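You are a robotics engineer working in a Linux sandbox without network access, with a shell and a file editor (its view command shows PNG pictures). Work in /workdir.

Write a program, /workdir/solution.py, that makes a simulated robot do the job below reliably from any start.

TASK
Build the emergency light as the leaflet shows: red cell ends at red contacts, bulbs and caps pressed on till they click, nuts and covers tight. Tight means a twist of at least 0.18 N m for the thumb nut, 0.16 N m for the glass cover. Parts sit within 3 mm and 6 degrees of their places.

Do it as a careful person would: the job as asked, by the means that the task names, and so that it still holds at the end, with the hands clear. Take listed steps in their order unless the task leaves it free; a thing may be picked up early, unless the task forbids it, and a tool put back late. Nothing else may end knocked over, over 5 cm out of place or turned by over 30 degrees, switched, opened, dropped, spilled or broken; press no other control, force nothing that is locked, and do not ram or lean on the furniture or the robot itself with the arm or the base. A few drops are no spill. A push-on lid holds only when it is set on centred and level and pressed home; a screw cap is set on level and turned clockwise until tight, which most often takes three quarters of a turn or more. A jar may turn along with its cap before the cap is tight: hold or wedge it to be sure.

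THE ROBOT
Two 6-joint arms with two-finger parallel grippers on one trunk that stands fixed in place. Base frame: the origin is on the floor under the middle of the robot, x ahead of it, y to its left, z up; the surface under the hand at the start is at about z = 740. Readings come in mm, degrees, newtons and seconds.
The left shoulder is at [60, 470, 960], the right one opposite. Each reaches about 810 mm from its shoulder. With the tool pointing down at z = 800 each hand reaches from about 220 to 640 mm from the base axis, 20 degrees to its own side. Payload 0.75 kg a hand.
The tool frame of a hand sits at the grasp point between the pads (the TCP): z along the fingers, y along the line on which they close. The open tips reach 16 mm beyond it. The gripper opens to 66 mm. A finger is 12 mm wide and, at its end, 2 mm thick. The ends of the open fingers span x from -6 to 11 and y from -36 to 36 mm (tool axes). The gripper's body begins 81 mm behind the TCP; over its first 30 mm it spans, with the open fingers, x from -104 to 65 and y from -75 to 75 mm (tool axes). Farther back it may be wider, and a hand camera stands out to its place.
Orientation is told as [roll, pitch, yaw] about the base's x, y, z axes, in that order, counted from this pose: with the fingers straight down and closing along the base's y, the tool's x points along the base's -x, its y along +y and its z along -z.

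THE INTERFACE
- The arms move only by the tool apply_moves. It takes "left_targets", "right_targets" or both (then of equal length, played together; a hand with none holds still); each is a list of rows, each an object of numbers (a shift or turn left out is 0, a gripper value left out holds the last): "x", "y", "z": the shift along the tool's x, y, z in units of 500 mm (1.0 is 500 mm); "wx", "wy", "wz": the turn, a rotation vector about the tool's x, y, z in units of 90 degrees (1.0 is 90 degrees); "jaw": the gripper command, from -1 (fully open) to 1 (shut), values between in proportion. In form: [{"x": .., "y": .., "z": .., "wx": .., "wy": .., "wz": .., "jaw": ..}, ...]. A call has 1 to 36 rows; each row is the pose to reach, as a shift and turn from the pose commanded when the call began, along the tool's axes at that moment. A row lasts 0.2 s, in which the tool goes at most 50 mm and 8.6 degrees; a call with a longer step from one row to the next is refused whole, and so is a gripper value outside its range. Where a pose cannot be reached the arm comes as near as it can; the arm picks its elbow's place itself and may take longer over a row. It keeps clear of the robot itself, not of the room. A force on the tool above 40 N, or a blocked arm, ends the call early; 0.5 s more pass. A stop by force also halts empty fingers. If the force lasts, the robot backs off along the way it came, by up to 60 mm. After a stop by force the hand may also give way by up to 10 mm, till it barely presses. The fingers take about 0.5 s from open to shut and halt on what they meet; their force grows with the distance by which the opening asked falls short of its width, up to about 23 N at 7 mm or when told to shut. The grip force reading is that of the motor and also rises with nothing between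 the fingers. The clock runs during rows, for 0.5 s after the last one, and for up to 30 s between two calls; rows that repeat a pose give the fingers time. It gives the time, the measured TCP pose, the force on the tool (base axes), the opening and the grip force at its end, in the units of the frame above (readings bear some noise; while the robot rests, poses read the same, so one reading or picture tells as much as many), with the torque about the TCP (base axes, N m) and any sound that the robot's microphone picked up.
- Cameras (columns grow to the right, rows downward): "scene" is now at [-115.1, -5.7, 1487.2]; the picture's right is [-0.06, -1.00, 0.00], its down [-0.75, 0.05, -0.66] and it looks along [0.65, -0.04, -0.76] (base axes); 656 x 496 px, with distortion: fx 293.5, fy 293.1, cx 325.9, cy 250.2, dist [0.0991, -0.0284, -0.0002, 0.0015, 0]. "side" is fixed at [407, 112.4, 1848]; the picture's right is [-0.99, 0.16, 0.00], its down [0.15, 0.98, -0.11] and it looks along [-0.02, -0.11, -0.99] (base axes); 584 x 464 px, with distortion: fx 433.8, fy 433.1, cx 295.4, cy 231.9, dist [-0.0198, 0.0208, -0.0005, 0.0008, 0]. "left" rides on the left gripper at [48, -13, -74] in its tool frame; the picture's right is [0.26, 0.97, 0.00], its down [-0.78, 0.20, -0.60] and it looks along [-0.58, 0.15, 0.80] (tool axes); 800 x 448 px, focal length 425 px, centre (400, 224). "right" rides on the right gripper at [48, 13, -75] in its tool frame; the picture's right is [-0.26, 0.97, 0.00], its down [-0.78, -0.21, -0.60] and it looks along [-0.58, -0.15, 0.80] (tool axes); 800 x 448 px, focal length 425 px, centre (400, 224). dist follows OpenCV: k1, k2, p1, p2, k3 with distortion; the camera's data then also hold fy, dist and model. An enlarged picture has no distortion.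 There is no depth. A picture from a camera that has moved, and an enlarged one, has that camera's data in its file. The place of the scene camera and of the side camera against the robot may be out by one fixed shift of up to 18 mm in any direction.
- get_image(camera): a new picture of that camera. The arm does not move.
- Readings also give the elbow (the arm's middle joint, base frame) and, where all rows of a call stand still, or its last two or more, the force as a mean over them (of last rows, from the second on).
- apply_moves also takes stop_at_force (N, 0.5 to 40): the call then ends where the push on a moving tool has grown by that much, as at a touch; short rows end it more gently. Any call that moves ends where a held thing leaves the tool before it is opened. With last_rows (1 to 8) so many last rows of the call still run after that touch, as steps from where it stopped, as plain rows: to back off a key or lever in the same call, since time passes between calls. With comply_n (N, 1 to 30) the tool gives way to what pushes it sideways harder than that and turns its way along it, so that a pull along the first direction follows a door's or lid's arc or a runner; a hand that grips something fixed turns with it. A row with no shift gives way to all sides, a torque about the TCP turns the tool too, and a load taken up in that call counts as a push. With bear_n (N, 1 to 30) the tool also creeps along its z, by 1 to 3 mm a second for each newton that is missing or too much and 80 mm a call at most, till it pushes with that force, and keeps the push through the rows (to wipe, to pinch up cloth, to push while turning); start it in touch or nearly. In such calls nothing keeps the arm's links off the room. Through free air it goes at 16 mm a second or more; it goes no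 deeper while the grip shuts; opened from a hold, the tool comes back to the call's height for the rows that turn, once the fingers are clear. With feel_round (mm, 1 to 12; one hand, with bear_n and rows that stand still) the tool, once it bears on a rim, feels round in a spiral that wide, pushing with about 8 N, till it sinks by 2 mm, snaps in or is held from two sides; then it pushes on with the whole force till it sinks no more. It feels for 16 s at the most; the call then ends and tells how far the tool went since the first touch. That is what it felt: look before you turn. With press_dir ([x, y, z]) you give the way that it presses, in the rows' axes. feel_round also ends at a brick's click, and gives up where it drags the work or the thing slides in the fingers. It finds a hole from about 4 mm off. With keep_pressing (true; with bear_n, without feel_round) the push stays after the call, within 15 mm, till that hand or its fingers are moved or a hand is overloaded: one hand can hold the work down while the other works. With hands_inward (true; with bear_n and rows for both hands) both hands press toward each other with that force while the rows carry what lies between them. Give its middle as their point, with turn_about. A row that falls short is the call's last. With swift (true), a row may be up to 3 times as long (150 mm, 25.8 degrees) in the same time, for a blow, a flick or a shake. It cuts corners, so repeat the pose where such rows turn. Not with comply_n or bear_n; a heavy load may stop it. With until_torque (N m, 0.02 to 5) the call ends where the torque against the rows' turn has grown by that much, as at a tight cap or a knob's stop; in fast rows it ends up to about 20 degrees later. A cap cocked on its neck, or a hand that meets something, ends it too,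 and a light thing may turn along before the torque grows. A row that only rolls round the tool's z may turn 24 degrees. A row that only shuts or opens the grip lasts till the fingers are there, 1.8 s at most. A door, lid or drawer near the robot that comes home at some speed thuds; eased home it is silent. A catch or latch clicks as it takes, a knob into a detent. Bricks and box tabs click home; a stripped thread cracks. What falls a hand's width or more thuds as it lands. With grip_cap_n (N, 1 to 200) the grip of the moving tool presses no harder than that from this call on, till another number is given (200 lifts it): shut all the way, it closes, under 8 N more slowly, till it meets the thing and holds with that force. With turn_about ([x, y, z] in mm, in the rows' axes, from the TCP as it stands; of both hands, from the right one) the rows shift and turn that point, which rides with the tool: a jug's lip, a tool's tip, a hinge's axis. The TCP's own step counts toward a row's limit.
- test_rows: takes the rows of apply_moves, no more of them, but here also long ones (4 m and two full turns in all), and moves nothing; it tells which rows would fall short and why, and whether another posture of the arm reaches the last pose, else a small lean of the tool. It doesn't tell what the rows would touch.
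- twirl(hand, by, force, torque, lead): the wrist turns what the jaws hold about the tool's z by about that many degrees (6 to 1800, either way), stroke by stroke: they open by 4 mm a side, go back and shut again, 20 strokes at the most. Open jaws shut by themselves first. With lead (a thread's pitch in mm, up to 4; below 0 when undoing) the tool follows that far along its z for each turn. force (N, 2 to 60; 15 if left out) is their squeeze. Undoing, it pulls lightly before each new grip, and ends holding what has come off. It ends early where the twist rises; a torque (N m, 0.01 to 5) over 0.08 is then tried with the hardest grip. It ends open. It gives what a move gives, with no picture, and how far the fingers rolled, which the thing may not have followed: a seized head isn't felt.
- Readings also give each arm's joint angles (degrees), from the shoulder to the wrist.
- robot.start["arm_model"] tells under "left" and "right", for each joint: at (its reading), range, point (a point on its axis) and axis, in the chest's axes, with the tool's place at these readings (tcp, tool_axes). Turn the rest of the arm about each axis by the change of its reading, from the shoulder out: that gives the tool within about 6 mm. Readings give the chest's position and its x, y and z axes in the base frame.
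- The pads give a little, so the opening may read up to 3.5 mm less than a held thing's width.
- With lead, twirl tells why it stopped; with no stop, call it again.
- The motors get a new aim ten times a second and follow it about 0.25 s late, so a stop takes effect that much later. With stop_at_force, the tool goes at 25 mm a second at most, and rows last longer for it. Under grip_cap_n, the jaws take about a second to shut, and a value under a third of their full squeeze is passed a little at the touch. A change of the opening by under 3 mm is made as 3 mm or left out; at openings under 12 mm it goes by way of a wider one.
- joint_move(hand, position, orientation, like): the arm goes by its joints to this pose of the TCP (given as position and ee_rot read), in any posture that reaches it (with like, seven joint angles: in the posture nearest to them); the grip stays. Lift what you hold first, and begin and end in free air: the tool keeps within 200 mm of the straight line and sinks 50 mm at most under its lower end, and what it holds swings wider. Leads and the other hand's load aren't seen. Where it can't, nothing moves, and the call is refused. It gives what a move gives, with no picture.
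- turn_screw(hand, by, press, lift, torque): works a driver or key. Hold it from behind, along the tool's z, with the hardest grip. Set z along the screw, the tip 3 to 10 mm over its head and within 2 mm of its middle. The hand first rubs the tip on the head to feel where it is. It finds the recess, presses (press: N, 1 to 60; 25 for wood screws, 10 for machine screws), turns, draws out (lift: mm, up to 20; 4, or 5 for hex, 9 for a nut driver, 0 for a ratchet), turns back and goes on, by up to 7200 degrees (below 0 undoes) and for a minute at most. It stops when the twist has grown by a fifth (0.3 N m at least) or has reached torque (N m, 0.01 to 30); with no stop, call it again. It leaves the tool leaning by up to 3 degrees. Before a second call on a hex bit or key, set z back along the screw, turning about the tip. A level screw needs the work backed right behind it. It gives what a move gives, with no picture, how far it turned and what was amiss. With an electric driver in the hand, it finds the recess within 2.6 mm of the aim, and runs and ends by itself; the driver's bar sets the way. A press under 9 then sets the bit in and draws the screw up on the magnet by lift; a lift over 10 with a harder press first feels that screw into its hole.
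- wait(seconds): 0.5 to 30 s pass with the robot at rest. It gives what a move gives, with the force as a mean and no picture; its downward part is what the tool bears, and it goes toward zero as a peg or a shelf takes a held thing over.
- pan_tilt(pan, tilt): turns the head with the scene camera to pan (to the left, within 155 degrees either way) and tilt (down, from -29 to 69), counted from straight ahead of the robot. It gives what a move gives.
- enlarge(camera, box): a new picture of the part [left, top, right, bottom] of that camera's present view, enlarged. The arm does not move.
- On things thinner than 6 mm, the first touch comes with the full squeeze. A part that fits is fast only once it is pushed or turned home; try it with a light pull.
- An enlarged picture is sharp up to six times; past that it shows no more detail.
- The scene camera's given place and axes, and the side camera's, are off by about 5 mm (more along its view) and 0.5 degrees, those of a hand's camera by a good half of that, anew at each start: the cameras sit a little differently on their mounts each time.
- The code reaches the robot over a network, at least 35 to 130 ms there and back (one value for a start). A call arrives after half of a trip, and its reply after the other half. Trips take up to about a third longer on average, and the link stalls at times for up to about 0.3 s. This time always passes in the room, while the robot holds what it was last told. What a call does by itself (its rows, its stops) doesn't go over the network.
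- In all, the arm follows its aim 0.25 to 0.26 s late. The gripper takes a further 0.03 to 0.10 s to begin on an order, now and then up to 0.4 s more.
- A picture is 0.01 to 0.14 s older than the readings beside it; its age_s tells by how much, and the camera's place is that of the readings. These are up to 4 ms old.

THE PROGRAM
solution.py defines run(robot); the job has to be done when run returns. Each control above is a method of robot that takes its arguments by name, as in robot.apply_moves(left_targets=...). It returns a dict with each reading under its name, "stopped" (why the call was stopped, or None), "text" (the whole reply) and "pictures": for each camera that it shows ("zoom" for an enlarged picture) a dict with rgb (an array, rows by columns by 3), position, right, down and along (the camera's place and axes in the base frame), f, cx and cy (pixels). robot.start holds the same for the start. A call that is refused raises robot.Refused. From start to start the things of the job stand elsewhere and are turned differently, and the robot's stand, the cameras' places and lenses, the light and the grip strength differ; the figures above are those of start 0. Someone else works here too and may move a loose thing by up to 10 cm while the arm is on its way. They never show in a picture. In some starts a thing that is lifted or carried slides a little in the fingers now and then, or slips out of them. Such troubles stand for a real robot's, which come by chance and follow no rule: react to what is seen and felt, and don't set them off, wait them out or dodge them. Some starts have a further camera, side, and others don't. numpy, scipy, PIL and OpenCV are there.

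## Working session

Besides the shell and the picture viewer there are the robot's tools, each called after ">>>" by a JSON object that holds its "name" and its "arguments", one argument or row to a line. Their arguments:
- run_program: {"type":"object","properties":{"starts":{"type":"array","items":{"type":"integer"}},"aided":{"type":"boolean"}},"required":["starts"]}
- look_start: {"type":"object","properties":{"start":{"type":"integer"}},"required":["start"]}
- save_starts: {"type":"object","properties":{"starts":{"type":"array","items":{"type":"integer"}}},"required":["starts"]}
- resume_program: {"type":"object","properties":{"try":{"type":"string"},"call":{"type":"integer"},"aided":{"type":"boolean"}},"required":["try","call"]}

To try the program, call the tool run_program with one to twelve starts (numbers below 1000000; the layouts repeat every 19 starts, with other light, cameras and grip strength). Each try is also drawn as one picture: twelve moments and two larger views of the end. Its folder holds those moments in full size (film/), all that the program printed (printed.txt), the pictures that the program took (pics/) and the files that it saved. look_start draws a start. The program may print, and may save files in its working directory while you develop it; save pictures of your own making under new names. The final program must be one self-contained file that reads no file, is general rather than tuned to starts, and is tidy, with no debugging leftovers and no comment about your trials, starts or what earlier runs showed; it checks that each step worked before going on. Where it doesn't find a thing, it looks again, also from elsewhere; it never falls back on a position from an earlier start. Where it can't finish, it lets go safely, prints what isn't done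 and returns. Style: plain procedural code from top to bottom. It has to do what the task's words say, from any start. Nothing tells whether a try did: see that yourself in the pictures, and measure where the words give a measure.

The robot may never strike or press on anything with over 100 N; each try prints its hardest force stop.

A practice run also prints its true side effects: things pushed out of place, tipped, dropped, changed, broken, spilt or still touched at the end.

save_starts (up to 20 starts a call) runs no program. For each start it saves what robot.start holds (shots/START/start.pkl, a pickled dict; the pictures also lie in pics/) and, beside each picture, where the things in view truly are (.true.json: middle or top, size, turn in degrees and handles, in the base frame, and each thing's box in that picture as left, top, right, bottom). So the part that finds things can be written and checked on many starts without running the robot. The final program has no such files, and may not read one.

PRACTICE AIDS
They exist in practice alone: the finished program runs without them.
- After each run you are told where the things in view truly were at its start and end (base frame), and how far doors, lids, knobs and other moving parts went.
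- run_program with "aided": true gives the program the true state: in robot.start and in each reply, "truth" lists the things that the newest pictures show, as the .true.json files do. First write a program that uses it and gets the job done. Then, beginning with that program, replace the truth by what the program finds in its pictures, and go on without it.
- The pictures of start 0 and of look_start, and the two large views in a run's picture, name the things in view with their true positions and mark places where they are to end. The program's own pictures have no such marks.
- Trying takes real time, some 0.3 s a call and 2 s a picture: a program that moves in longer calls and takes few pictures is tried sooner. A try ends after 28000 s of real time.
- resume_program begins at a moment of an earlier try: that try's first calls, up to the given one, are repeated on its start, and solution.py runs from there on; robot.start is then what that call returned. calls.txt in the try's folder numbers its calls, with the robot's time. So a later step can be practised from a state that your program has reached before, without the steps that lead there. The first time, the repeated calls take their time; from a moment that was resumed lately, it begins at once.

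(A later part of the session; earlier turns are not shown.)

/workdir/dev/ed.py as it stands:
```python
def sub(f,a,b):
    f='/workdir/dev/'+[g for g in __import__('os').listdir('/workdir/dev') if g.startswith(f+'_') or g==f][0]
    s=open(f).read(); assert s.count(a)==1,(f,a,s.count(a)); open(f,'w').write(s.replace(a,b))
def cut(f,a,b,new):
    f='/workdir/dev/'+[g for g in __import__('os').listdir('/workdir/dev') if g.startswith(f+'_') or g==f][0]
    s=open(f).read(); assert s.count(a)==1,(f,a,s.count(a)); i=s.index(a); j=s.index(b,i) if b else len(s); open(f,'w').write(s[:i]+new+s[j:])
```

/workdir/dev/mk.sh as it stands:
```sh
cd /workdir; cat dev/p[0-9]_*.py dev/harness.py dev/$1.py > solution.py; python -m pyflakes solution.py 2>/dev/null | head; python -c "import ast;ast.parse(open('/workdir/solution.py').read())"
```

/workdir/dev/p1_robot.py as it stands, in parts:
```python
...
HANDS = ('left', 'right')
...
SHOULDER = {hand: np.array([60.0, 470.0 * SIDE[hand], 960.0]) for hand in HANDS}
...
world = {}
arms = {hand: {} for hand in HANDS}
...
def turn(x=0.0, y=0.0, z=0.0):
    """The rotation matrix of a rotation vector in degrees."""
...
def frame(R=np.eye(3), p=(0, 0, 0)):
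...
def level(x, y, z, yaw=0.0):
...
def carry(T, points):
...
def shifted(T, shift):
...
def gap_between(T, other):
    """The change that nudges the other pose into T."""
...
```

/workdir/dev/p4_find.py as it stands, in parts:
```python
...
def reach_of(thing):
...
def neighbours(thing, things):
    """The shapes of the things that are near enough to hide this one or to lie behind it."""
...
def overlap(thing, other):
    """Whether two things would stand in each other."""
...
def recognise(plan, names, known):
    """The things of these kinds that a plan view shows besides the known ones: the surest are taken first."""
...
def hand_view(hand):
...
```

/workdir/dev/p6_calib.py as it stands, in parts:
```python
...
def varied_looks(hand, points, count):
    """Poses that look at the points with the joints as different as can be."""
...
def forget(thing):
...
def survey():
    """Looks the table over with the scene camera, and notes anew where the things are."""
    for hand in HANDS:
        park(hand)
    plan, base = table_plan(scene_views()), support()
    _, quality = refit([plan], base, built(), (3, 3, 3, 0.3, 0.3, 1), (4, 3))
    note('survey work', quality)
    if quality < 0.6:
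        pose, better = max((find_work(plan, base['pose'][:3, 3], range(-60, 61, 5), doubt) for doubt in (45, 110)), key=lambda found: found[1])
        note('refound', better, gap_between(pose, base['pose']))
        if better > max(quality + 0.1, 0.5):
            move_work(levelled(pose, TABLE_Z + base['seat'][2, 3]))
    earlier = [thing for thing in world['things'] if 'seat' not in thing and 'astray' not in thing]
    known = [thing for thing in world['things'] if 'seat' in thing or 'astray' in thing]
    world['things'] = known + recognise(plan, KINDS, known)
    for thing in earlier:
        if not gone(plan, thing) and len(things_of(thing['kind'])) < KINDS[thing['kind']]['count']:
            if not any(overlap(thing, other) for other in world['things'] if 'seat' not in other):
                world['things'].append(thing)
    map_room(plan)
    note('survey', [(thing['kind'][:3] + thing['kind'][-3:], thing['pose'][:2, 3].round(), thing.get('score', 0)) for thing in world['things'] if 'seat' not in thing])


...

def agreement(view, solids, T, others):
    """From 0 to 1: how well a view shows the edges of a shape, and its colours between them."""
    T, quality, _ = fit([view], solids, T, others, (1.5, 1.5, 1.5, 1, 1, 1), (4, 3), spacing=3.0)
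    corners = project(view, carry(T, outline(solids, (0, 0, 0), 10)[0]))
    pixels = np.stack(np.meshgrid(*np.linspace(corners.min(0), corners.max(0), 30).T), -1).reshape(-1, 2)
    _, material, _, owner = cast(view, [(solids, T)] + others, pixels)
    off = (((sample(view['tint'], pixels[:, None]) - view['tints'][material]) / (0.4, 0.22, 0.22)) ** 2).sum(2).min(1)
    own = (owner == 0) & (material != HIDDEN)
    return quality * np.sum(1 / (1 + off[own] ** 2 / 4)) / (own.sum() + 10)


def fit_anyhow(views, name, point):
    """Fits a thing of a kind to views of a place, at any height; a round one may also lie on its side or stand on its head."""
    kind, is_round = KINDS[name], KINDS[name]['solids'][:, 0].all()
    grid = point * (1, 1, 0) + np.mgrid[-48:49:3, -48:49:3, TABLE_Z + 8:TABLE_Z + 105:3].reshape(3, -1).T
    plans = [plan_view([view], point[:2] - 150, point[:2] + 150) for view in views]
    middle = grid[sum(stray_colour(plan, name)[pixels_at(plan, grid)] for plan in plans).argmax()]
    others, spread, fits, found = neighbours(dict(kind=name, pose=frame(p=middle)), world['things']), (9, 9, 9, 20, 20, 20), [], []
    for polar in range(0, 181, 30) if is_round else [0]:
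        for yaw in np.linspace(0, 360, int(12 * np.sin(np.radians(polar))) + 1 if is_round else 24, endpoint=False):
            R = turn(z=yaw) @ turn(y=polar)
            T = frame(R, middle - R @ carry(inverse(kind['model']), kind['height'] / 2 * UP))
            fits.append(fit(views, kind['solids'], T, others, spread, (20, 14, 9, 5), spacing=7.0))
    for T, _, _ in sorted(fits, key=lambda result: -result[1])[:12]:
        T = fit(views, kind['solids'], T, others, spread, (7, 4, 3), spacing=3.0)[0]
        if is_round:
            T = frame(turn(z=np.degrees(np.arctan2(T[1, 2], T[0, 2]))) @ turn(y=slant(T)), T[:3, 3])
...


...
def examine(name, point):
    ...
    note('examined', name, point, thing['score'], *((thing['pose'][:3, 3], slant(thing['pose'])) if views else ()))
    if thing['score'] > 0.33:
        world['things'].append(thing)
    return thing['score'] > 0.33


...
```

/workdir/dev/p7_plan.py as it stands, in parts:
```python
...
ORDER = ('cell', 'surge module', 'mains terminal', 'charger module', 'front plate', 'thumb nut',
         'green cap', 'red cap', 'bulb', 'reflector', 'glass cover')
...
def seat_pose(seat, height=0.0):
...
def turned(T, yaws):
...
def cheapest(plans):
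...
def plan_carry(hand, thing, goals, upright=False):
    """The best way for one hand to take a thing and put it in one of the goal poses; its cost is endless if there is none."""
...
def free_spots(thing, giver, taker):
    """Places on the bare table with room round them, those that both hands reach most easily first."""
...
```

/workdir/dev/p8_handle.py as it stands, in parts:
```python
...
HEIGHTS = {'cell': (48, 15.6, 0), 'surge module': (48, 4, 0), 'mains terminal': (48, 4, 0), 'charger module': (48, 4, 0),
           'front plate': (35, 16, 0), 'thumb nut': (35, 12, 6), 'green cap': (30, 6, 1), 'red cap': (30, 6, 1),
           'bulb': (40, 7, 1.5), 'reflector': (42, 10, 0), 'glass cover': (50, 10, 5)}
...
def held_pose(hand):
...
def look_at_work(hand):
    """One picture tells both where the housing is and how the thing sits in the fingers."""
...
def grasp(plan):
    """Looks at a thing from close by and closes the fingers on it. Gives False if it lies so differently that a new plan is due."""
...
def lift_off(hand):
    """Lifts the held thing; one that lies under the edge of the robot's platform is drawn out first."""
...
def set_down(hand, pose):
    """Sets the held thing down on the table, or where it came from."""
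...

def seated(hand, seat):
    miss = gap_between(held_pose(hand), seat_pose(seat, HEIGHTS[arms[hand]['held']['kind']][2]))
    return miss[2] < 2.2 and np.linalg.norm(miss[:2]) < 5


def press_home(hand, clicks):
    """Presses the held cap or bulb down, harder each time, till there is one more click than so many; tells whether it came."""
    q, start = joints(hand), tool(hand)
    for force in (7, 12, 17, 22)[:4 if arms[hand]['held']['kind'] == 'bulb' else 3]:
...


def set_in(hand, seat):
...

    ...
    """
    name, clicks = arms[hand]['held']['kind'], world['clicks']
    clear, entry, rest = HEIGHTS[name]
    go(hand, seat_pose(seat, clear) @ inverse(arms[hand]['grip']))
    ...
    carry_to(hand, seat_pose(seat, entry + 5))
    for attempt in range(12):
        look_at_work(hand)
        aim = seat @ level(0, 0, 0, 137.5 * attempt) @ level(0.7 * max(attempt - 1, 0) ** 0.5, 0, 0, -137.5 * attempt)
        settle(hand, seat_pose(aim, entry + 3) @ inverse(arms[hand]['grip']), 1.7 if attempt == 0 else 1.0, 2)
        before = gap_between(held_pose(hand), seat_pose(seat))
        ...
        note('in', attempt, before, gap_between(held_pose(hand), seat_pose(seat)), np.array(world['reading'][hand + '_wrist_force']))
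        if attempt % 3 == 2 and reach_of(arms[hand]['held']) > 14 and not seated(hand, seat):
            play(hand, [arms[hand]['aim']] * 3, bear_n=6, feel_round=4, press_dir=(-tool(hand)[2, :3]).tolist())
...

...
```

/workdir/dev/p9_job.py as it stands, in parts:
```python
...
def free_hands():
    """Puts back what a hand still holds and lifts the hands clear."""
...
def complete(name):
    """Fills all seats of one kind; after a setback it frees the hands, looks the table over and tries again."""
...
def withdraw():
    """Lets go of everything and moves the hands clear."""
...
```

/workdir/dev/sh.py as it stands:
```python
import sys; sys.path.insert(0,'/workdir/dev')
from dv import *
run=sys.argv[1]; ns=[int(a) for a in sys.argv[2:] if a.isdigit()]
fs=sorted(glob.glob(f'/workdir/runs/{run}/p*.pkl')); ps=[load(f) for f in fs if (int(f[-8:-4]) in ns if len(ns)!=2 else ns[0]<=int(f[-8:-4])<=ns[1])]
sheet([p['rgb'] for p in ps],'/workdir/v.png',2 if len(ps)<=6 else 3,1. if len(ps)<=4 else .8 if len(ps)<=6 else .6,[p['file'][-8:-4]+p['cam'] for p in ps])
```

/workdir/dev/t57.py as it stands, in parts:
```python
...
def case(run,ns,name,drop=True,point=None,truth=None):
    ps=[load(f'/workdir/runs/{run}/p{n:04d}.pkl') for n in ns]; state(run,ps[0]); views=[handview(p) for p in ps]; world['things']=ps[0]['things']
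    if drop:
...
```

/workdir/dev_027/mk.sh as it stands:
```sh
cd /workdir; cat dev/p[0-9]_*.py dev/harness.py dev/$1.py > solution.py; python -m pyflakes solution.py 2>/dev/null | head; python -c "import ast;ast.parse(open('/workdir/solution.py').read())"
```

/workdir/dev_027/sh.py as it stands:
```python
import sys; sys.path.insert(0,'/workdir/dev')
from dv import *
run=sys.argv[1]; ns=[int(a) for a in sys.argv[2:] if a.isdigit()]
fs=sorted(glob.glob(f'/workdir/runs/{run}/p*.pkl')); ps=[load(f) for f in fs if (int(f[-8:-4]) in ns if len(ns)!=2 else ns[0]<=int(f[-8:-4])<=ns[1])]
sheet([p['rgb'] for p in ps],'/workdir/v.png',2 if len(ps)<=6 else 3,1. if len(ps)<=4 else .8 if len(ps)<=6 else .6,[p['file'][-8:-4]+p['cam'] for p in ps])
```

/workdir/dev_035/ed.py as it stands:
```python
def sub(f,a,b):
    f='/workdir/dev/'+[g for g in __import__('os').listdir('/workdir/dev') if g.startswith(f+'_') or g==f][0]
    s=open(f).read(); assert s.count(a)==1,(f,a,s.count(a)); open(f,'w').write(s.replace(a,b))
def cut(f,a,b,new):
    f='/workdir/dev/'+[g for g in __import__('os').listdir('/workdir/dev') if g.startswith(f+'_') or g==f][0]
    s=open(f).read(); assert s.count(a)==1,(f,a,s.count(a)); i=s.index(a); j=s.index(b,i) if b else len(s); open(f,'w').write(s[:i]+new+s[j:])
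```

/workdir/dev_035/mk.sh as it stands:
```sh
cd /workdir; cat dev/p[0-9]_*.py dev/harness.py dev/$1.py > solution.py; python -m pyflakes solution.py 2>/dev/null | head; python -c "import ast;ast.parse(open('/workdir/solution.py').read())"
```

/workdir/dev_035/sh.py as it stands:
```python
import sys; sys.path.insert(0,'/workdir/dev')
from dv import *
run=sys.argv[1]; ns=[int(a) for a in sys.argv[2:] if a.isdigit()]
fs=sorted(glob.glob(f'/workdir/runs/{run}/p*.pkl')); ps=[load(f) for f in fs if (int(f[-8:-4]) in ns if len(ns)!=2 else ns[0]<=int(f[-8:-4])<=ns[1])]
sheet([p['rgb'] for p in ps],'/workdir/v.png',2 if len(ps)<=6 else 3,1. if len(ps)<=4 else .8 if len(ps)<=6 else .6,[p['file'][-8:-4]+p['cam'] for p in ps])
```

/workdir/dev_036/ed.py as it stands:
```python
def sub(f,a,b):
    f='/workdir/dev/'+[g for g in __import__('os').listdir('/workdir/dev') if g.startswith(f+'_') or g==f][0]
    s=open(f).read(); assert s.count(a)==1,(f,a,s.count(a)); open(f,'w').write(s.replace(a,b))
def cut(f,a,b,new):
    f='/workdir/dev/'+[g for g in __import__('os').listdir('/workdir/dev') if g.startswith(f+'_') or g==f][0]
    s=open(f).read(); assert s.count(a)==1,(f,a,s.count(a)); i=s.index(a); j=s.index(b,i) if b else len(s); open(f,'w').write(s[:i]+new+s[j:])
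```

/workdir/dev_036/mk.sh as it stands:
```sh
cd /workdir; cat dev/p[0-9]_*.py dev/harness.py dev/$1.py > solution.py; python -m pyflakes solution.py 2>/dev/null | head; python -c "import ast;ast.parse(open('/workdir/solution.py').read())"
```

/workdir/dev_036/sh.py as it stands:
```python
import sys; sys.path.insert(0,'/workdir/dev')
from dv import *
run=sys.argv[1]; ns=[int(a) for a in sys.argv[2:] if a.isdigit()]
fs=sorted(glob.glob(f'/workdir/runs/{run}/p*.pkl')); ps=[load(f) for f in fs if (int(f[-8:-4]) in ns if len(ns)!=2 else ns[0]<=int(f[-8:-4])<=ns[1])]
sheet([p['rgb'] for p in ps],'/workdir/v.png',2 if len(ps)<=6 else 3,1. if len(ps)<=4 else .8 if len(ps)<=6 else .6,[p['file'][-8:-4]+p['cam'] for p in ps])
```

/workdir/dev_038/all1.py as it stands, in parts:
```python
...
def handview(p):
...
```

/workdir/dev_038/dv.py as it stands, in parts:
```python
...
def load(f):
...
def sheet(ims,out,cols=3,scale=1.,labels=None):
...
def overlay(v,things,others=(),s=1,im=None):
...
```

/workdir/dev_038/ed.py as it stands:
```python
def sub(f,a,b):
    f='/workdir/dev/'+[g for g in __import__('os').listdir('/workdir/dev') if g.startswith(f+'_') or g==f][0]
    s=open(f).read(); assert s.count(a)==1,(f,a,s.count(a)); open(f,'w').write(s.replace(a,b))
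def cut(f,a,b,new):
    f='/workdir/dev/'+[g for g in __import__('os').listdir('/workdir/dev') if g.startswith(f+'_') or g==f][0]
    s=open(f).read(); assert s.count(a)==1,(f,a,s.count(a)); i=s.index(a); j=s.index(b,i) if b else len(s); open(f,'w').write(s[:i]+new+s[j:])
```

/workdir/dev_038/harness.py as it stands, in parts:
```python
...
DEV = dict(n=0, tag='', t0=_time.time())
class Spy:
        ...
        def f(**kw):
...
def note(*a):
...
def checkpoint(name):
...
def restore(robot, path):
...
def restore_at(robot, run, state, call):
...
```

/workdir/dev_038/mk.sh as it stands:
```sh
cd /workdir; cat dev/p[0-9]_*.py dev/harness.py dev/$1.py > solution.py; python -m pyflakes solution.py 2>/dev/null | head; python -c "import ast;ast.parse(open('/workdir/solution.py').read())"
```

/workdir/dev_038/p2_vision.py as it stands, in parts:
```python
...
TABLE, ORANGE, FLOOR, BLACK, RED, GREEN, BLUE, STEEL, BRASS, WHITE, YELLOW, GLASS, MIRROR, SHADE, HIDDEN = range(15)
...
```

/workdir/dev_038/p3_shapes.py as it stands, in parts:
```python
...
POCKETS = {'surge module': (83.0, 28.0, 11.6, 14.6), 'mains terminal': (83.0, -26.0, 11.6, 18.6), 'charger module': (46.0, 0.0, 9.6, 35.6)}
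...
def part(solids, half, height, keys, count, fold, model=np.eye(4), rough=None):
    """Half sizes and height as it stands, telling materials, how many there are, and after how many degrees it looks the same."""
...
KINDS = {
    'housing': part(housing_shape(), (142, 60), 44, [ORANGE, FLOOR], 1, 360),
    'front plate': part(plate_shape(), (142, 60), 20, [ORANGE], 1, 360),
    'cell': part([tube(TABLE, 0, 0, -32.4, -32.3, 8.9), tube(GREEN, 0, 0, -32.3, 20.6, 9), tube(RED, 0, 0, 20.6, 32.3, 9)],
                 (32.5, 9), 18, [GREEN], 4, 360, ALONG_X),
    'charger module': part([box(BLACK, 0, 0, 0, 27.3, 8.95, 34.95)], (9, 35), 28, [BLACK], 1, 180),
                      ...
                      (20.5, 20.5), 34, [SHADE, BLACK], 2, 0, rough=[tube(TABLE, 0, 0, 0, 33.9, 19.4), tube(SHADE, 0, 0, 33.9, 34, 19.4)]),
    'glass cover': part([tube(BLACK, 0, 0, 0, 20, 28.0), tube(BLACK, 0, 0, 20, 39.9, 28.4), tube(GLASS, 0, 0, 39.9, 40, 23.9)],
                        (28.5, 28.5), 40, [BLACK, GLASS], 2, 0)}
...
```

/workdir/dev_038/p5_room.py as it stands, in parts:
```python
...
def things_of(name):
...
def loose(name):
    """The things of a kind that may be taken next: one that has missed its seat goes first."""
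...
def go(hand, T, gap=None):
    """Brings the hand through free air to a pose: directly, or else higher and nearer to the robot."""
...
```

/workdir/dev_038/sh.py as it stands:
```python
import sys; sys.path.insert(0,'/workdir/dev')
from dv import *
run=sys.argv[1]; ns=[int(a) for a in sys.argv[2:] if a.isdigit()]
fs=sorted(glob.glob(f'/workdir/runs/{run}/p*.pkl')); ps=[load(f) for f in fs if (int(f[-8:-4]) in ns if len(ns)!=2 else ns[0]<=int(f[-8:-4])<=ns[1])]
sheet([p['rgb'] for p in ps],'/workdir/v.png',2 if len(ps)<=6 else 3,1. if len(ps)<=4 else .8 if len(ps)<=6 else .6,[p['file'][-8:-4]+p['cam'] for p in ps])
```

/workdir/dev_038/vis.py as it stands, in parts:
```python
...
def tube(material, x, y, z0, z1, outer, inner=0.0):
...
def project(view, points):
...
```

```bash
cd /workdir; export OMP_NUM_THREADS=1; python - <<'E'
exec(open('/workdir/dev/ed.py').read())
sub('p6',"""    if thing['score'] > 0.33:
        world['things'].append(thing)
    return thing['score'] > 0.33""","""    if thing['score'] > 0.25:
        world['things'].append(thing)
    return thing['score'] > 0.25""")
sub('p8',"""    for attempt in range(12):
        look_at_work(hand)
        aim = seat @ level(0, 0, 0, 137.5 * attempt) @ level(0.7 * max(attempt - 1, 0) ** 0.5, 0, 0, -137.5 * attempt)
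""","""    inward = (SHOULDER[hand] - seat_pose(seat)[:3, 3]) @ seat_pose(seat)[:3, :3] * (1, 1, 0)
    for attempt in range(12):
        look_at_work(hand)
        tries = thing['tries'] = thing.get('tries', -1) + 1
        aside = 0.7 * (tries % 12) ** 0.5 * turn(z=137.5 * (tries - 1))
        aim = shifted(seat, (0.5 * np.eye(3) + aside) @ inward / np.linalg.norm(inward))
""")
sub('p8',"""    name, clicks = arms[hand]['held']['kind'], world['clicks']
    clear, entry, rest = HEIGHTS[name]""","""    thing, name, clicks = arms[hand]['held'], arms[hand]['held']['kind'], world['clicks']
    clear, entry, rest = HEIGHTS[name]""")
sub('p8',"reach_of(arms[hand]['held']) > 14 and","reach_of(thing) > 14 and")
cut('p8','def seated(','def press_home(','''def seated(hand, seat):
    """Whether the held thing is down in its seat. A module, whose height is gauged afterwards, gets more benefit of the doubt with each try."""
    thing = arms[hand]['held']
    miss = gap_between(held_pose(hand), seat_pose(seat, HEIGHTS[thing['kind']][2]))
    return miss[2] < 2.2 + 0.3 * min(thing['tries'], 4) * (thing['kind'] in POCKETS) and np.linalg.norm(miss[:2]) < 5


''')
sub('p6',"""    world['things'] = known + recognise(plan, KINDS, known)
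    for thing in earlier:
""","""    world['things'] = known + recognise(plan, KINDS, known)
    for thing in earlier:
        for other in things_of(thing['kind']):
            if 'tries' in thing and 'seat' not in other and overlap(thing, other):
                other['tries'] = thing['tries']
""")
E
cat >> dev/harness.py <<'E'
def restore_pic(robot, run, call):
    import glob
    p = _pickle.load(open([f for f in sorted(glob.glob(f'/workdir/runs/{run}/p*.pkl')) if int(f[-8:-4]) <= call][-1], 'rb'))
    restore_at(robot, run, p['tag'].split()[0], call); world['things'] = p['things']; DEV['tag'] = p['tag']; checkpoint(p['tag'].split()[0]); return p['tag']
def go_on(name, last=None):
    try:
        survey()
        for k in ORDER[ORDER.index(name):ORDER.index(last or ORDER[-1]) + 1]: complete(k)
    except Trouble as t: print('Stopped', t)
    withdraw(); note('END')
E
cat > dev/e23.py <<'E'
def run(robot):
    r = {45: ('037_start45', 269), 55: ('037_start55', 850)}[CASE]
    name = restore_pic(robot, *r); go_on(name, name)
CASE = 45
E
sh dev/mk.sh e23; sed -n 266,272p runs/037_start45/calls.txt | cut -c1-100; sed -n 847,853p runs/037_start55/calls.txt | cut -c1-100
```

```text
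266 412.6 s enlarge
267 412.7 s enlarge
268 412.8 s enlarge
269 412.9 s enlarge
270 413.0 s enlarge
271 417.7 s apply_moves
272 417.7 s get_image
847 1337.4 s enlarge
848 1337.5 s enlarge
849 1337.6 s enlarge
850 1337.8 s enlarge
851 1342.2 s apply_moves
852 1342.3 s get_image
853 1348.6 s apply_moves
```

>>> {"name": "resume_program", "arguments": {
  "try": "037_start45",
  "call": 269
}}

```text
start 45: the program ran to its end; ended at 816 s after 207 calls; force stops 0; side effects: none; picture: runs/040_start45/film.png
truly, at the start (base frame, mm): emergency light housing middle [439.0, 115.0, 770.0], turned -80.0 degrees; battery cell middle [383.0, 486.0, 749.0], turned 79.0 degrees; battery cell middle [388.0, 380.0, 749.0], turned 105.0 degrees; battery cell middle [531.0, 362.0, 749.0], turned -120.0 degrees; battery cell middle [450.0, 312.0, 754.0], turned 0.0 degrees; charger module middle [314.0, 473.0, 754.0], turned 87.0 degrees; mains terminal middle [244.0, 537.0, 749.0], turned -79.0 degrees; surge module middle [232.0, 354.0, 752.0], turned 179.0 degrees; front plate middle [252.0, 98.0, 765.0], turned -88.0 degrees; spot reflector middle [481.0, -94.0, 757.0], turned -135.0 degrees; spot reflector middle [205.0, -243.0, 757.0], turned -159.0 degrees; thumb nut middle [334.0, 335.0, 752.0], turned 61.0 degrees; spot bulb middle [411.0, -80.0, 753.0], turned -157.0 degrees; glass cover middle [563.0, -142.0, 760.0], turned -80.0 degrees; thumb nut middle [282.0, 340.0, 752.0], turned -34.0 degrees; spot bulb middle [298.0, -103.0, 753.0], turned -96.0 degrees
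truly, at the end (base frame, mm): emergency light housing middle [398.0, 146.0, 770.0], turned -86.0 degrees; battery cell middle [398.0, 166.0, 761.0], turned 4.0 degrees; battery cell middle [394.0, 199.0, 761.0], turned -176.0 degrees; battery cell middle [400.0, 133.0, 761.0], turned -176.0 degrees; battery cell middle [394.0, 232.0, 761.0], turned 4.0 degrees; charger module middle [402.0, 100.0, 766.0], turned 94.0 degrees; mains terminal middle [378.0, 62.0, 761.0], turned -86.0 degrees; surge module middle [431.0, 65.0, 764.0], turned 94.0 degrees; front plate middle [399.0, 146.0, 797.0], turned -86.0 degrees; spot reflector middle [481.0, -94.0, 757.0], turned -135.0 degrees; spot reflector middle [205.0, -243.0, 757.0], turned -159.0 degrees; thumb nut middle [390.0, 276.0, 800.0], turned -135.0 degrees; spot bulb middle [411.0, -80.0, 753.0], turned -157.0 degrees; glass cover middle [563.0, -142.0, 760.0], turned -80.0 degrees; thumb nut middle [406.0, 16.0, 800.0], turned -79.0 degrees; spot bulb middle [298.0, -103.0, 753.0], turned -96.0 degrees
```

```bash
cd /workdir; cut -c1-150 runs/040_start45/notes.txt | grep -v stroke | head -50; sed -i 's/^CASE = 45/CASE = 55/' dev/e23.py; sh dev/mk.sh e23
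```

```text
269 t413 CHECKPOINT thumb
275 t413 survey work 0.95
275 t413 survey ((glaver [561.0 -142.0] 0.97) (glaver [573.0 -234.0] 0.97) (bululb [408.0 -80.0] 0.94) (bululb [296.0 -102.0] 0.90) (thunut [277.0 339
284 t436 examined thumb nut [369.4 372.1 770.0] 0.32 [387.0 388.0 752.3] 91.94
284 t436 ===== thumb nut left relay 12.20 88.00 [387.0 388.0] [368.0 480.0] [-2.5 22.5 124.2 2.0 35.1 -2.1]
287 t476 hover thumb nut 0.64 [0.3 -0.8 -0.3 -0.0 0.0 -0.6]
290 t480 closed 24.30 25.60 [0.5 0.4 -1.1 0.1 0.1 0.2] 32.80
292 t481 in hand 0.73 [1.1 0.3 -0.2 -0.0 -1.1 0.1] 24.30 28 0.00 0
294 t486 in hand 0.77 [0.1 -0.3 0.3 0.0 0.5 -0.5] 24.30 8 0.64 0
296 t489 down [-2.0 0.1 -0.9 0.2 0.4 0.1]
299 t493 ===== thumb nut left relay 3.34 48.00 [366.0 480.1] [390.0 510.0] [3.8 48.1 88.9 -16.4 87.9 162.6]
301 t500 hover thumb nut 0.76 [0.7 0.3 2.0 -0.0 -0.0 -1.1]
304 t504 closed 24.30 25.60 [0.2 -0.2 1.0 -0.0 -0.5 -0.2] 32.80
306 t506 in hand 0.83 [1.1 -0.3 -1.8 0.3 1.8 -0.3] 24.30 4 0.00 0
310 t514 down [-0.4 0.7 -1.0 0.1 0.1 -0.1]
313 t518 ===== thumb nut left  1.11 0.00 [389.6 510.7] [388.8 276.4] [29.5 21.7 111.9 2.6 46.1 2.8]
313 t518 route 2 22.67
316 t524 hover thumb nut 0.82 [-1.5 0.6 0.0 0.0 -0.0 0.0]
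319 t528 closed 25.10 25.60 [-0.1 0.6 0.7 0.1 -0.0 0.1] 33.30
321 t529 in hand 0.83 [-0.6 0.1 1.0 -0.1 0.4 0.0] 25.10 4 0.00 0
323 t531 work 0.89 [0.1 0.2 -0.3 0.2 0.0 0.1]
325 t532 work 0.89 [0.1 -0.2 -0.1 -0.0 -0.0 -0.0]
327 t535 in 0 [-0.0 1.1 14.1 0.0 0.3 0.3] [-0.7 0.1 6.0 0.4 0.3 -0.1] [-0.7 1.7 11.5]
332 t544 work 0.71 [-1.0 -0.4 -0.2 0.0 -0.3 -0.1]
338 t557 work 0.77 [-0.8 0.4 -0.0 0.0 -0.1 0.2]
343 t569 work 0.79 [-0.0 0.0 -0.0 0.0 0.0 0.0]
348 t581 work 0.78 [-0.0 0.1 0.1 -0.0 -0.0 -0.1]
353 t594 work 0.82 [0.1 -0.0 0.1 -0.0 0.0 -0.0]
358 t605 work 0.79 [-0.2 0.1 -0.1 -0.0 -0.0 0.1]
363 t621 work 0.77 [0.2 -0.0 0.1 0.0 -0.0 0.0]
368 t638 work 0.78 [-0.3 0.0 0.1 0.0 -0.0 -0.2]
374 t647 work 0.96 [0.8 0.5 -0.3 -0.1 0.3 0.2]
390 t664 twists [0.0 10.7 12.3 22.7 27.3 31.3] 24.30
393 t668 ===== thumb nut left  1.67 0.00 [277.3 339.4] [403.0 17.4] [51.9 54.4 50.4 2.3 75.0 -4.2]
393 t668 route 2 23.50
396 t672 hover thumb nut 0.87 [1.0 1.1 0.1 0.0 0.0 -0.0]
399 t676 closed 25.10 25.60 [0.2 -0.4 0.8 0.1 -0.2 -0.2] 33.30
401 t678 in hand 0.87 [0.3 0.0 0.5 0.1 0.5 -0.0] 25.10 4 0.00 0
401 t678 route 3 23.20
405 t683 work 0.84 [1.1 -0.3 0.6 0.1 -0.0 0.2]
407 t684 work 0.82 [0.1 0.2 -0.1 0.0 -0.0 -0.1]
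408 t686 in 0 [0.7 0.2 16.6 -0.1 -0.1 0.1] [-0.8 -0.7 6.6 -0.1 -0.1 0.0] [-0.8 1.7 10.3]
413 t694 work 0.89 [-0.9 0.2 0.2 0.1 -0.2 0.0]
419 t706 work 0.92 [0.3 -0.0 -0.0 -0.0 -0.0 0.1]
424 t717 work 0.89 [0.0 0.1 -0.0 0.0 0.1 -0.0]
429 t727 work 0.88 [0.1 -0.1 0.0 -0.1 -0.0 0.1]
434 t738 work 0.86 [0.0 -0.0 0.1 -0.0 -0.0 0.0]
440 t752 work 0.89 [0.1 -0.0 0.0 0.1 0.0 -0.2]
446 t770 work 0.86 [-0.7 0.1 -0.1 -0.1 0.0 -0.1]
453 t787 work 0.95 [1.2 -0.6 -0.3 0.1 0.1 0.0]
```

>>> {"name": "resume_program", "arguments": {
  "try": "037_start55",
  "call": 850
}}

```text
start 55: the program ran to its end; ended at 1489 s after 85 calls; force stops 0; side effects: none; picture: runs/041_start55/film.png
truly, at the start (base frame, mm): emergency light housing middle [456.0, 77.0, 770.0], turned -92.0 degrees; battery cell middle [368.0, 457.0, 749.0], turned 26.0 degrees; battery cell middle [475.0, 382.0, 754.0], turned 3.0 degrees; battery cell middle [477.0, 340.0, 754.0], turned 3.0 degrees; battery cell middle [625.0, 192.0, 749.0], turned 94.0 degrees; charger module middle [413.0, 360.0, 754.0], turned 8.0 degrees; mains terminal middle [615.0, 463.0, 749.0], turned -147.0 degrees; surge module middle [361.0, 578.0, 752.0], turned 0.0 degrees; front plate middle [298.0, 156.0, 765.0], turned -90.0 degrees; spot reflector middle [473.0, -167.0, 757.0], turned -88.0 degrees; spot reflector middle [398.0, -181.0, 757.0], turned 1.0 degrees; thumb nut middle [315.0, 342.0, 752.0], turned 154.0 degrees; spot bulb middle [354.0, -47.0, 753.0], turned -75.0 degrees; glass cover middle [575.0, -15.0, 760.0], turned -59.0 degrees; thumb nut middle [256.0, 435.0, 752.0], turned 161.0 degrees; spot bulb middle [593.0, -126.0, 753.0], turned 9.0 degrees
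truly, at the end (base frame, mm): emergency light housing middle [432.0, 98.0, 770.0], turned -98.0 degrees; battery cell middle [444.0, 182.0, 761.0], turned -8.0 degrees; battery cell middle [435.0, 117.0, 761.0], turned -8.0 degrees; battery cell middle [431.0, 85.0, 761.0], turned 172.0 degrees; battery cell middle [440.0, 150.0, 761.0], turned 172.0 degrees; charger module middle [426.0, 52.0, 766.0], turned 82.0 degrees; mains terminal middle [395.0, 18.0, 761.0], turned -98.0 degrees; surge module middle [448.0, 12.0, 764.0], turned 82.0 degrees; front plate middle [432.0, 97.0, 797.0], turned -98.0 degrees; spot reflector middle [423.0, 35.0, 805.0], turned -71.0 degrees; spot reflector middle [440.0, 159.0, 805.0], turned 45.0 degrees; thumb nut middle [450.0, 226.0, 800.0], turned 130.0 degrees; spot bulb middle [423.0, 36.0, 801.0], turned -42.0 degrees; glass cover middle [423.0, 36.0, 808.0], turned 133.0 degrees; thumb nut middle [414.0, -31.0, 800.0], turned 76.0 degrees; spot bulb middle [440.0, 159.0, 801.0], turned 70.0 degrees
```

```bash
cd /workdir; cut -c1-150 runs/041_start55/notes.txt | grep -v "stroke\|work 0" | head -30
cat > dev/e22.py <<'E'
def upend(name):
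    thing = loose(name)[0]; kind = KINDS[name]
    lie = frame(turn(y=90), (-kind['height'] / 2, 0, kind['half'][0])); head = frame(turn(y=180), (0, 0, kind['height']))
    for step in range(2):
        best = dict(cost=np.inf)
        for hand in HANDS:
            for spot in free_spots(thing, hand, hand)[:2]:
                base = turned(frame(p=spot), range(0, 360, 30)); ups = [g for T in base for g in turned(T @ head, (0, 180))]
                if step: best = cheapest([best, plan_carry(hand, thing, ups)])
                for T in base if not step else []:
                    plan = plan_carry(hand, thing, turned(T @ lie, (0, 180)))
                    if plan['cost'] < best['cost']: best = cheapest([best, dict(plan, cost=plan['cost'] + plan_carry(hand, dict(thing, pose=T @ lie), ups)['cost'])])
        note('TOPPLE', name, step, best['cost'], best.get('hand'))
        if best['cost'] == np.inf: return
        best['relay'] = True; hand = best['hand']; thing['astray'] = True
        if not grasp(best):
            note('replan'); return
        lift_off(hand); set_down(hand, best['goal'])
    for T in varied_looks(hand, [carry(thing['pose'], (0, 0, kind['height'] / 2))], 4):
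        go(hand, T, 66); hand_view(hand); note('VIEW', name, step)
    for t in DEV.get('truth') or []:
        if name in t['name']: note('TRUTH', t['name'], t['centre'], t['tilt'])
    forget(thing)
def run(robot):
    restore(robot, '/workdir/runs/037_start49/state_thumb.pkl'); DEV['tag'] = 'thumb nut'; checkpoint('thumb')
    for name in ('glass cover', 'thumb nut', 'bulb'):
        try: upend(name)
        except Trouble as t: note('TROUBLE', t); free_hands()
    world['misses'] = []; survey(); checkpoint('end')
E
sh dev/mk.sh e22
```

```text
850 t1338 CHECKPOINT glass
856 t1338 survey ()
864 t1357 examined glass cover [397.7 15.7 770.0] 0.69 [376.8 16.5 787.4] 0.00
864 t1357 ===== glass cover left relay 3.61 0.00 [376.8 16.5] [380.0 290.0] [29.3 26.0 116.4 -0.4 37.9 -1.1]
866 t1371 hover glass cover 0.91 [-0.2 0.1 0.5 0.0 -0.1 0.0]
869 t1375 closed 55.80 57.00 [0.1 0.7 -0.6 -0.0 -0.1 -0.1] 32.10
871 t1376 in hand 0.89 [0.5 -0.3 -0.1 0.2 -0.7 0.0] 55.80 4 0.00 0
871 t1376 route 3 24
877 t1384 down [-0.6 2.2 0.5 0.4 0.3 0.5]
880 t1389 ===== glass cover left  0.36 0.00 [379.4 292.2] [428.6 33.9] [49.7 54.4 49.5 -0.4 76.3 -2.1]
882 t1390 hover glass cover 0.92 [0.2 -0.4 0.8 0.0 -0.0 0.0]
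887 t1396 closed 55.40 57.00 [0.1 0.9 -0.3 0.0 0.1 0.1] 32.20
889 t1397 in hand 0.94 [0.3 -0.3 0.0 0.3 -0.8 0.0] 55.40 4 0.00 0
889 t1397 route 3 16.00
897 t1406 in 0 [-0.2 -0.7 11.2 -0.0 -0.1 -0.0] [-0.6 0.2 5.4 -0.1 -0.1 -0.0] [7.1 -8.5 9.7]
930 t1478 twists [0.0 25.0 29.7] 55.40
935 t1489 END
```

>>> {"name": "resume_program", "arguments": {
  "try": "037_start49",
  "call": 321,
  "aided": true
}}

```text
start 49: the program ran to its end; ended at 915 s after 135 calls; force stops 0; side effects: none; picture: runs/042_start49/film.png
truly, at the start (base frame, mm): emergency light housing middle [464.0, -49.0, 770.0], turned -90.0 degrees; battery cell middle [508.0, 414.0, 749.0], turned -96.0 degrees; battery cell middle [663.0, 239.0, 749.0], turned -125.0 degrees; battery cell middle [503.0, 197.0, 754.0], turned -10.0 degrees; battery cell middle [496.0, 156.0, 754.0], turned -10.0 degrees; charger module middle [610.0, 128.0, 754.0], turned -9.0 degrees; mains terminal middle [375.0, 163.0, 749.0], turned -147.0 degrees; surge module middle [405.0, 338.0, 752.0], turned -163.0 degrees; front plate middle [288.0, -35.0, 765.0], turned -83.0 degrees; spot reflector middle [616.0, -9.0, 757.0], turned -104.0 degrees; spot reflector middle [606.0, -380.0, 757.0], turned -85.0 degrees; thumb nut middle [320.0, 159.0, 752.0], turned 45.0 degrees; spot bulb middle [427.0, -229.0, 753.0], turned -154.0 degrees; glass cover middle [528.0, -319.0, 760.0], turned -11.0 degrees; thumb nut middle [266.0, 264.0, 752.0], turned -52.0 degrees; spot bulb middle [430.0, -319.0, 753.0], turned 68.0 degrees
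truly, at the end (base frame, mm):
```

```bash
cd /workdir; export OMP_NUM_THREADS=1; grep "TOPPLE\|TRUTH\|TROUBLE\|survey\|hover\|VIEW\|in hand" runs/042_start49/notes.txt | cut -c1-420; python dev/sh.py 042_start49 $(grep VIEW runs/042_start49/notes.txt | cut -d' ' -f1)
```

```text
321 t625 TOPPLE glass cover 0 4.62 right
323 t644 hover glass cover 0.88 [2.1 2.1 1.3 -0.1 -0.1 0.0]
329 t651 in hand 0.96 [0.0 0.8 -2.6 0.1 -0.6 -0.1] 55.90 4 0.00 0
337 t664 TOPPLE glass cover 1 2.21 right
341 t672 hover glass cover 0.92 [-1.5 -7.0 1.2 -0.0 0.0 -0.8]
347 t678 in hand 0.92 [-1.1 0.7 4.1 -0.5 -0.1 -0.5] 55.40 4 0.00 0
349 t683 in hand 0.96 [0.2 -0.1 -0.1 -0.2 -0.2 -0.2] 55.40 4 0.62 0
356 t692 VIEW glass cover 1
358 t696 VIEW glass cover 1
360 t699 VIEW glass cover 1
363 t710 VIEW glass cover 1
363 t710 TRUTH glass cover (367.00 -441.00 760.00) 180
363 t710 TRUTH glass cover (468.00 -438.00 760.00) 0
363 t710 TOPPLE thumb nut 0 7.84 left
366 t744 hover thumb nut 0.77 [-2.1 -3.5 1.9 0.0 0.0 0.0]
373 t752 in hand 0.79 [-0.4 -0.2 0.8 -0.1 0.6 0.1] 24.20 8 0.00 0
381 t765 TOPPLE thumb nut 1 2.95 left
384 t774 hover thumb nut 0.94 [1.5 3.3 -2.1 0.0 -0.0 -1.0]
390 t781 in hand 0.90 [-0.1 -0.1 0.7 -0.2 0.2 -0.2] 24.40 4 0.00 0
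400 t795 VIEW thumb nut 1
402 t800 VIEW thumb nut 1
404 t803 VIEW thumb nut 1
407 t813 VIEW thumb nut 1
407 t813 TOPPLE bulb 0 4.83 right
410 t838 hover bulb 0.73 [2.7 -0.6 1.9 0.0 -0.0 0.0]
419 t847 in hand 0.98 [-0.5 0.9 -0.8 -0.2 0.9 0.2] 28.30 4 0.00 0
426 t860 TOPPLE bulb 1 2.64 right
430 t869 hover bulb 0.95 [-2.7 1.2 -0.8 0.0 0.0 -0.6]
435 t874 in hand 0.95 [-1.4 0.7 1.3 0.5 -0.5 0.4] 28.90 4 0.00 0
445 t888 VIEW bulb 1
447 t893 VIEW bulb 1
449 t898 VIEW bulb 1
452 t910 VIEW bulb 1
456 t915 survey work 0.92
456 t915 survey ((glaver [467.0 -441.0] 0.96) (bululb [429.0 -321.0] 0.92) (bululb [350.0 -242.0] 0.68) (glaver [366.0 -444.0] 0.66) (thunut [267.0 263.0] 0.92) (reftor [614.0 -12.0] 0.91) (reftor [605.0 -383.0] 0.89) (redcap [382.0 -332.0] 0.87) (grecap [311.0 -300.0] 0.86) (thunut [351.0 239.0] 0.51))
```

View /workdir/v.png

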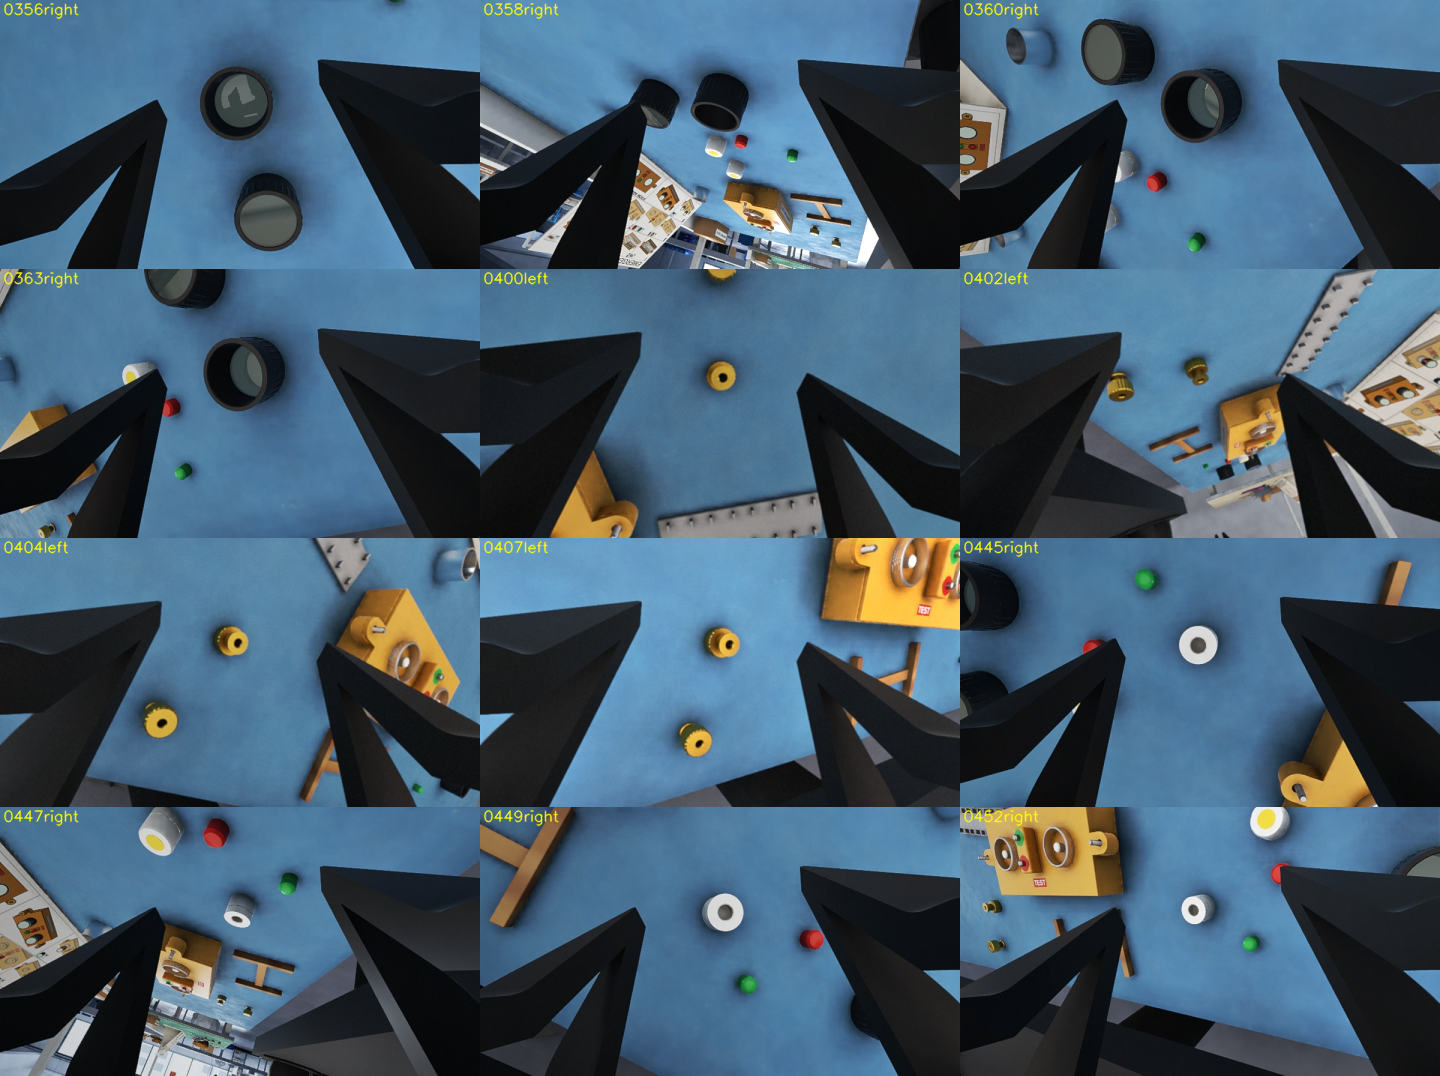

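```bash
cd /workdir; export OMP_NUM_THREADS=1; python - <<'E'
import re,glob,numpy as np,collections
Q=collections.defaultdict(list)
for f in glob.glob('/workdir/runs/03[678]_*/notes.txt'):
    L=[l for l in open(f) if ' survey (' in l][:3]
    for l in L:
        for k,s in re.findall(r'\((\w+) \[[^\]]*\] (\d\.\d\d)',l): Q[k].append(float(s))
for k,v in Q.items(): v=np.sort(v); print(k,len(v),v[:14],np.median(v))
E
python - <<'E'
exec(open('/workdir/dev/ed.py').read())
sub('p3',"part([tube(BLACK, 0, 0, 0, 20, 28.0), tube(BLACK, 0, 0, 20, 39.9, 28.4), tube(GLASS, 0, 0, 39.9, 40, 23.9)],","part([tube(BLACK, 0, 0, 0, 20, 28.0, 24.2), tube(BLACK, 0, 0, 20, 39.9, 28.4, 23.2), tube(GLASS, 0, 0, 39.9, 40, 23.9),\n                         tube(GLASS, 0, 0, 36.5, 36.6, 23.6)],")
E
cat > dev/t60.py <<'E'
exec(open('/workdir/dev/t57.py').read().split("if __name__=='__main__':\n    ims")[0])
ims=[]
for ns,name in (((356,358,360,363),'glass cover'),((400,402,404,407),'thumb nut'),((445,447,449,452),'bulb')): ims+=case('042_start49',ns,name)
ims+=case('041_start55',(858,860,862,864),'glass cover',False,(397.7,15.7,770))
ims+=case('040_start45',(277,279,281,284),'thumb nut',False,(369,372,770))
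ims+=case('039_start49',(340,342,345),'glass cover')
sheet(ims,'/workdir/v.png',8,1.1)
E
ls runs/040_start45/p02[78]* runs/041_start55/p08[56]* | tr '\n' ' '; python dev/t60.py | grep -A3 start
```

```text
froate 45 [0.8  0.81 0.81 0.81 0.82 0.82 0.82 0.83 0.83 0.83 0.83 0.84 0.84 0.84] 0.84
glaver 166 [0.88 0.89 0.89 0.9  0.9  0.9  0.9  0.91 0.91 0.91 0.91 0.91 0.92 0.92] 0.96
mainal 42 [0.89 0.91 0.91 0.91 0.93 0.93 0.93 0.93 0.94 0.94 0.94 0.94 0.95 0.95] 0.96
bululb 162 [0.89 0.89 0.89 0.9  0.9  0.9  0.91 0.91 0.91 0.91 0.91 0.92 0.92 0.92] 0.94
surule 41 [0.81 0.81 0.84 0.87 0.87 0.87 0.89 0.89 0.89 0.89 0.89 0.9  0.9  0.9 ] 0.91
celell 125 [0.6  0.61 0.64 0.64 0.65 0.66 0.67 0.67 0.68 0.69 0.7  0.7  0.71 0.72] 0.83
chaule 45 [0.85 0.86 0.88 0.88 0.88 0.9  0.91 0.91 0.91 0.91 0.91 0.91 0.91 0.92] 0.94
reftor 164 [0.56 0.57 0.62 0.67 0.67 0.69 0.69 0.71 0.72 0.73 0.75 0.75 0.75 0.75] 0.88
thunut 154 [0.75 0.75 0.77 0.78 0.78 0.8  0.82 0.82 0.82 0.83 0.86 0.86 0.86 0.86] 0.91
redcap 80 [0.87 0.87 0.87 0.87 0.87 0.87 0.87 0.87 0.87 0.87 0.87 0.87 0.87 0.87] 0.87
grecap 71 [0.81 0.85 0.85 0.85 0.85 0.85 0.85 0.85 0.85 0.85 0.85 0.85 0.85 0.85] 0.86
runs/040_start45/p0270.pkl runs/040_start45/p0271.pkl runs/040_start45/p0272.pkl runs/040_start45/p0273.pkl runs/040_start45/p0274.pkl runs/040_start45/p0275.pkl runs/040_start45/p0277.pkl runs/040_start45/p0279.pkl runs/040_start45/p0281.pkl runs/040_start45/p0284.pkl runs/040_start45/p0287.pkl runs/041_start55/p0851.pkl runs/041_start55/p0852.pkl runs/041_start55/p0853.pkl runs/041_start55/p0854.pkl runs/041_start55/p0855.pkl runs/041_start55/p0856.pkl runs/041_start55/p0858.pkl runs/041_start55/p0860.pkl runs/041_start55/p0862.pkl runs/041_start55/p0864.pkl runs/041_start55/p0866.pkl 042_start49 glass cover 6.1s
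   0.70 [ 368.6 -441.4  762.2] [ 0.02  0.02 -1.  ]
   0.36 [ 370.9 -441.6  761.7] [0. 0. 1.]
   0.23 [ 365.7 -446.1  775. ] [-0.22 -0.43 -0.88]
--
042_start49 thumb nut 3.8s
   0.45 [349.  240.5 752.3] [ 0.07  0.03 -1.  ]
   0.30 [349.2 240.1 752.6] [-0.06  0.25 -0.97]
   0.30 [348.9 240.1 754.9] [-0.05 -0.21 -0.98]
--
042_start49 bulb 3.2s
   0.76 [ 350.2 -241.2  755.8] [ 0.02 -0.04 -1.  ]
   0.41 [ 350.5 -241.7  755.9] [0. 0. 1.]
   0.33 [ 350.6 -242.7  760.2] [-0.14  0.87 -0.47]
--
041_start55 glass cover 10.9s
   0.69 [376.8  16.6 807.4] [0. 0. 1.]
   0.65 [377.   16.6 807.7] [-0.  0. -1.]
   0.24 [377.3  18.7 810.1] [ 0.24 -0.94 -0.25]
--
040_start45 thumb nut 3.8s
   0.33 [379.4 378.2 751.6] [-0.63 -0.77 -0.01]
   0.21 [379.2 377.5 751.3] [-0.71 -0.66  0.25]
   0.15 [379.2 378.1 755.2] [-0.54 -0.64 -0.55]
--
039_start49 glass cover 4.5s
   0.69 [ 367.8 -418.4  770.8] [ 1.   -0.    0.03]
   0.60 [ 368.  -418.2  770.8] [-1.    0.   -0.03]
   0.25 [ 366.9 -417.6  774.4] [-0.95 -0.04 -0.3 ]
```

```bash
cd /workdir; export OMP_NUM_THREADS=1; cat > dev/t61.py <<'E'
exec(open('/workdir/dev/t57.py').read().split("if __name__=='__main__':\n    ims")[0])
src=open('/workdir/dev/p6_calib.py').read(); a=src.index('def agreement('); b=src.index('def fit_anyhow(')
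exec(src[a:b].replace('def agreement','def parts').replace('return quality * np.sum','return quality, np.sum'))
ims=[]
for run,ns,drop,pt in (('042_start49',(356,358,360,363),True,None),('041_start55',(858,860,862,864),False,(397.7,15.7,770)),('039_start49',(340,342,345),True,None)):
    case(run,ns,'glass cover',drop,pt)
    ps=[load(f'/workdir/runs/{run}/p{n:04d}.pkl') for n in ns]; views=[handview(p) for p in ps]
    f=max(world['scored'],key=lambda s:s['score']); oth=neighbours(f,world['things'])
    for T in (f['pose'],f['pose']@frame(turn(y=180),(0,0,40))):
        print(np.array([parts(v,KINDS['glass cover']['solids'],T,oth) for v in views]).T.tolist().__repr__()[:0],np.array([parts(v,KINDS['glass cover']['solids'],T,oth) for v in views]).T.ravel())
        if run[:3]=='041':
            for v in views:
                im=overlay(v,[(KINDS['glass cover']['solids'],T)],oth,s=1); c=project(v,carry(T,(0,0,20))).astype(int); im=cv2.copyMakeBorder(im,200,200,200,200,0); ims.append(im[c[1]+110:c[1]+290,c[0]+110:c[0]+290])
sheet(ims,'/workdir/v.png',4,1.6)
E
python dev/t61.py | grep -v "^   0\."
```

```text
042_start49 glass cover 6.3s
 [0.96 0.93 0.89 0.92 0.88 0.69 0.72 0.72]
 [0.63 0.53 0.64 0.65 0.79 0.49 0.58 0.57]
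041_start55 glass cover 10.8s
 [0.82 0.84 0.72 0.82 0.9  0.85 0.87 0.82]
 [0.7  0.82 0.81 0.77 0.82 0.85 0.86 0.76]
039_start49 glass cover 4.7s
 [0.87 0.68 0.81 0.94 0.8  0.89]
 [0.81 0.39 0.81 0.94 0.64 0.88]
```

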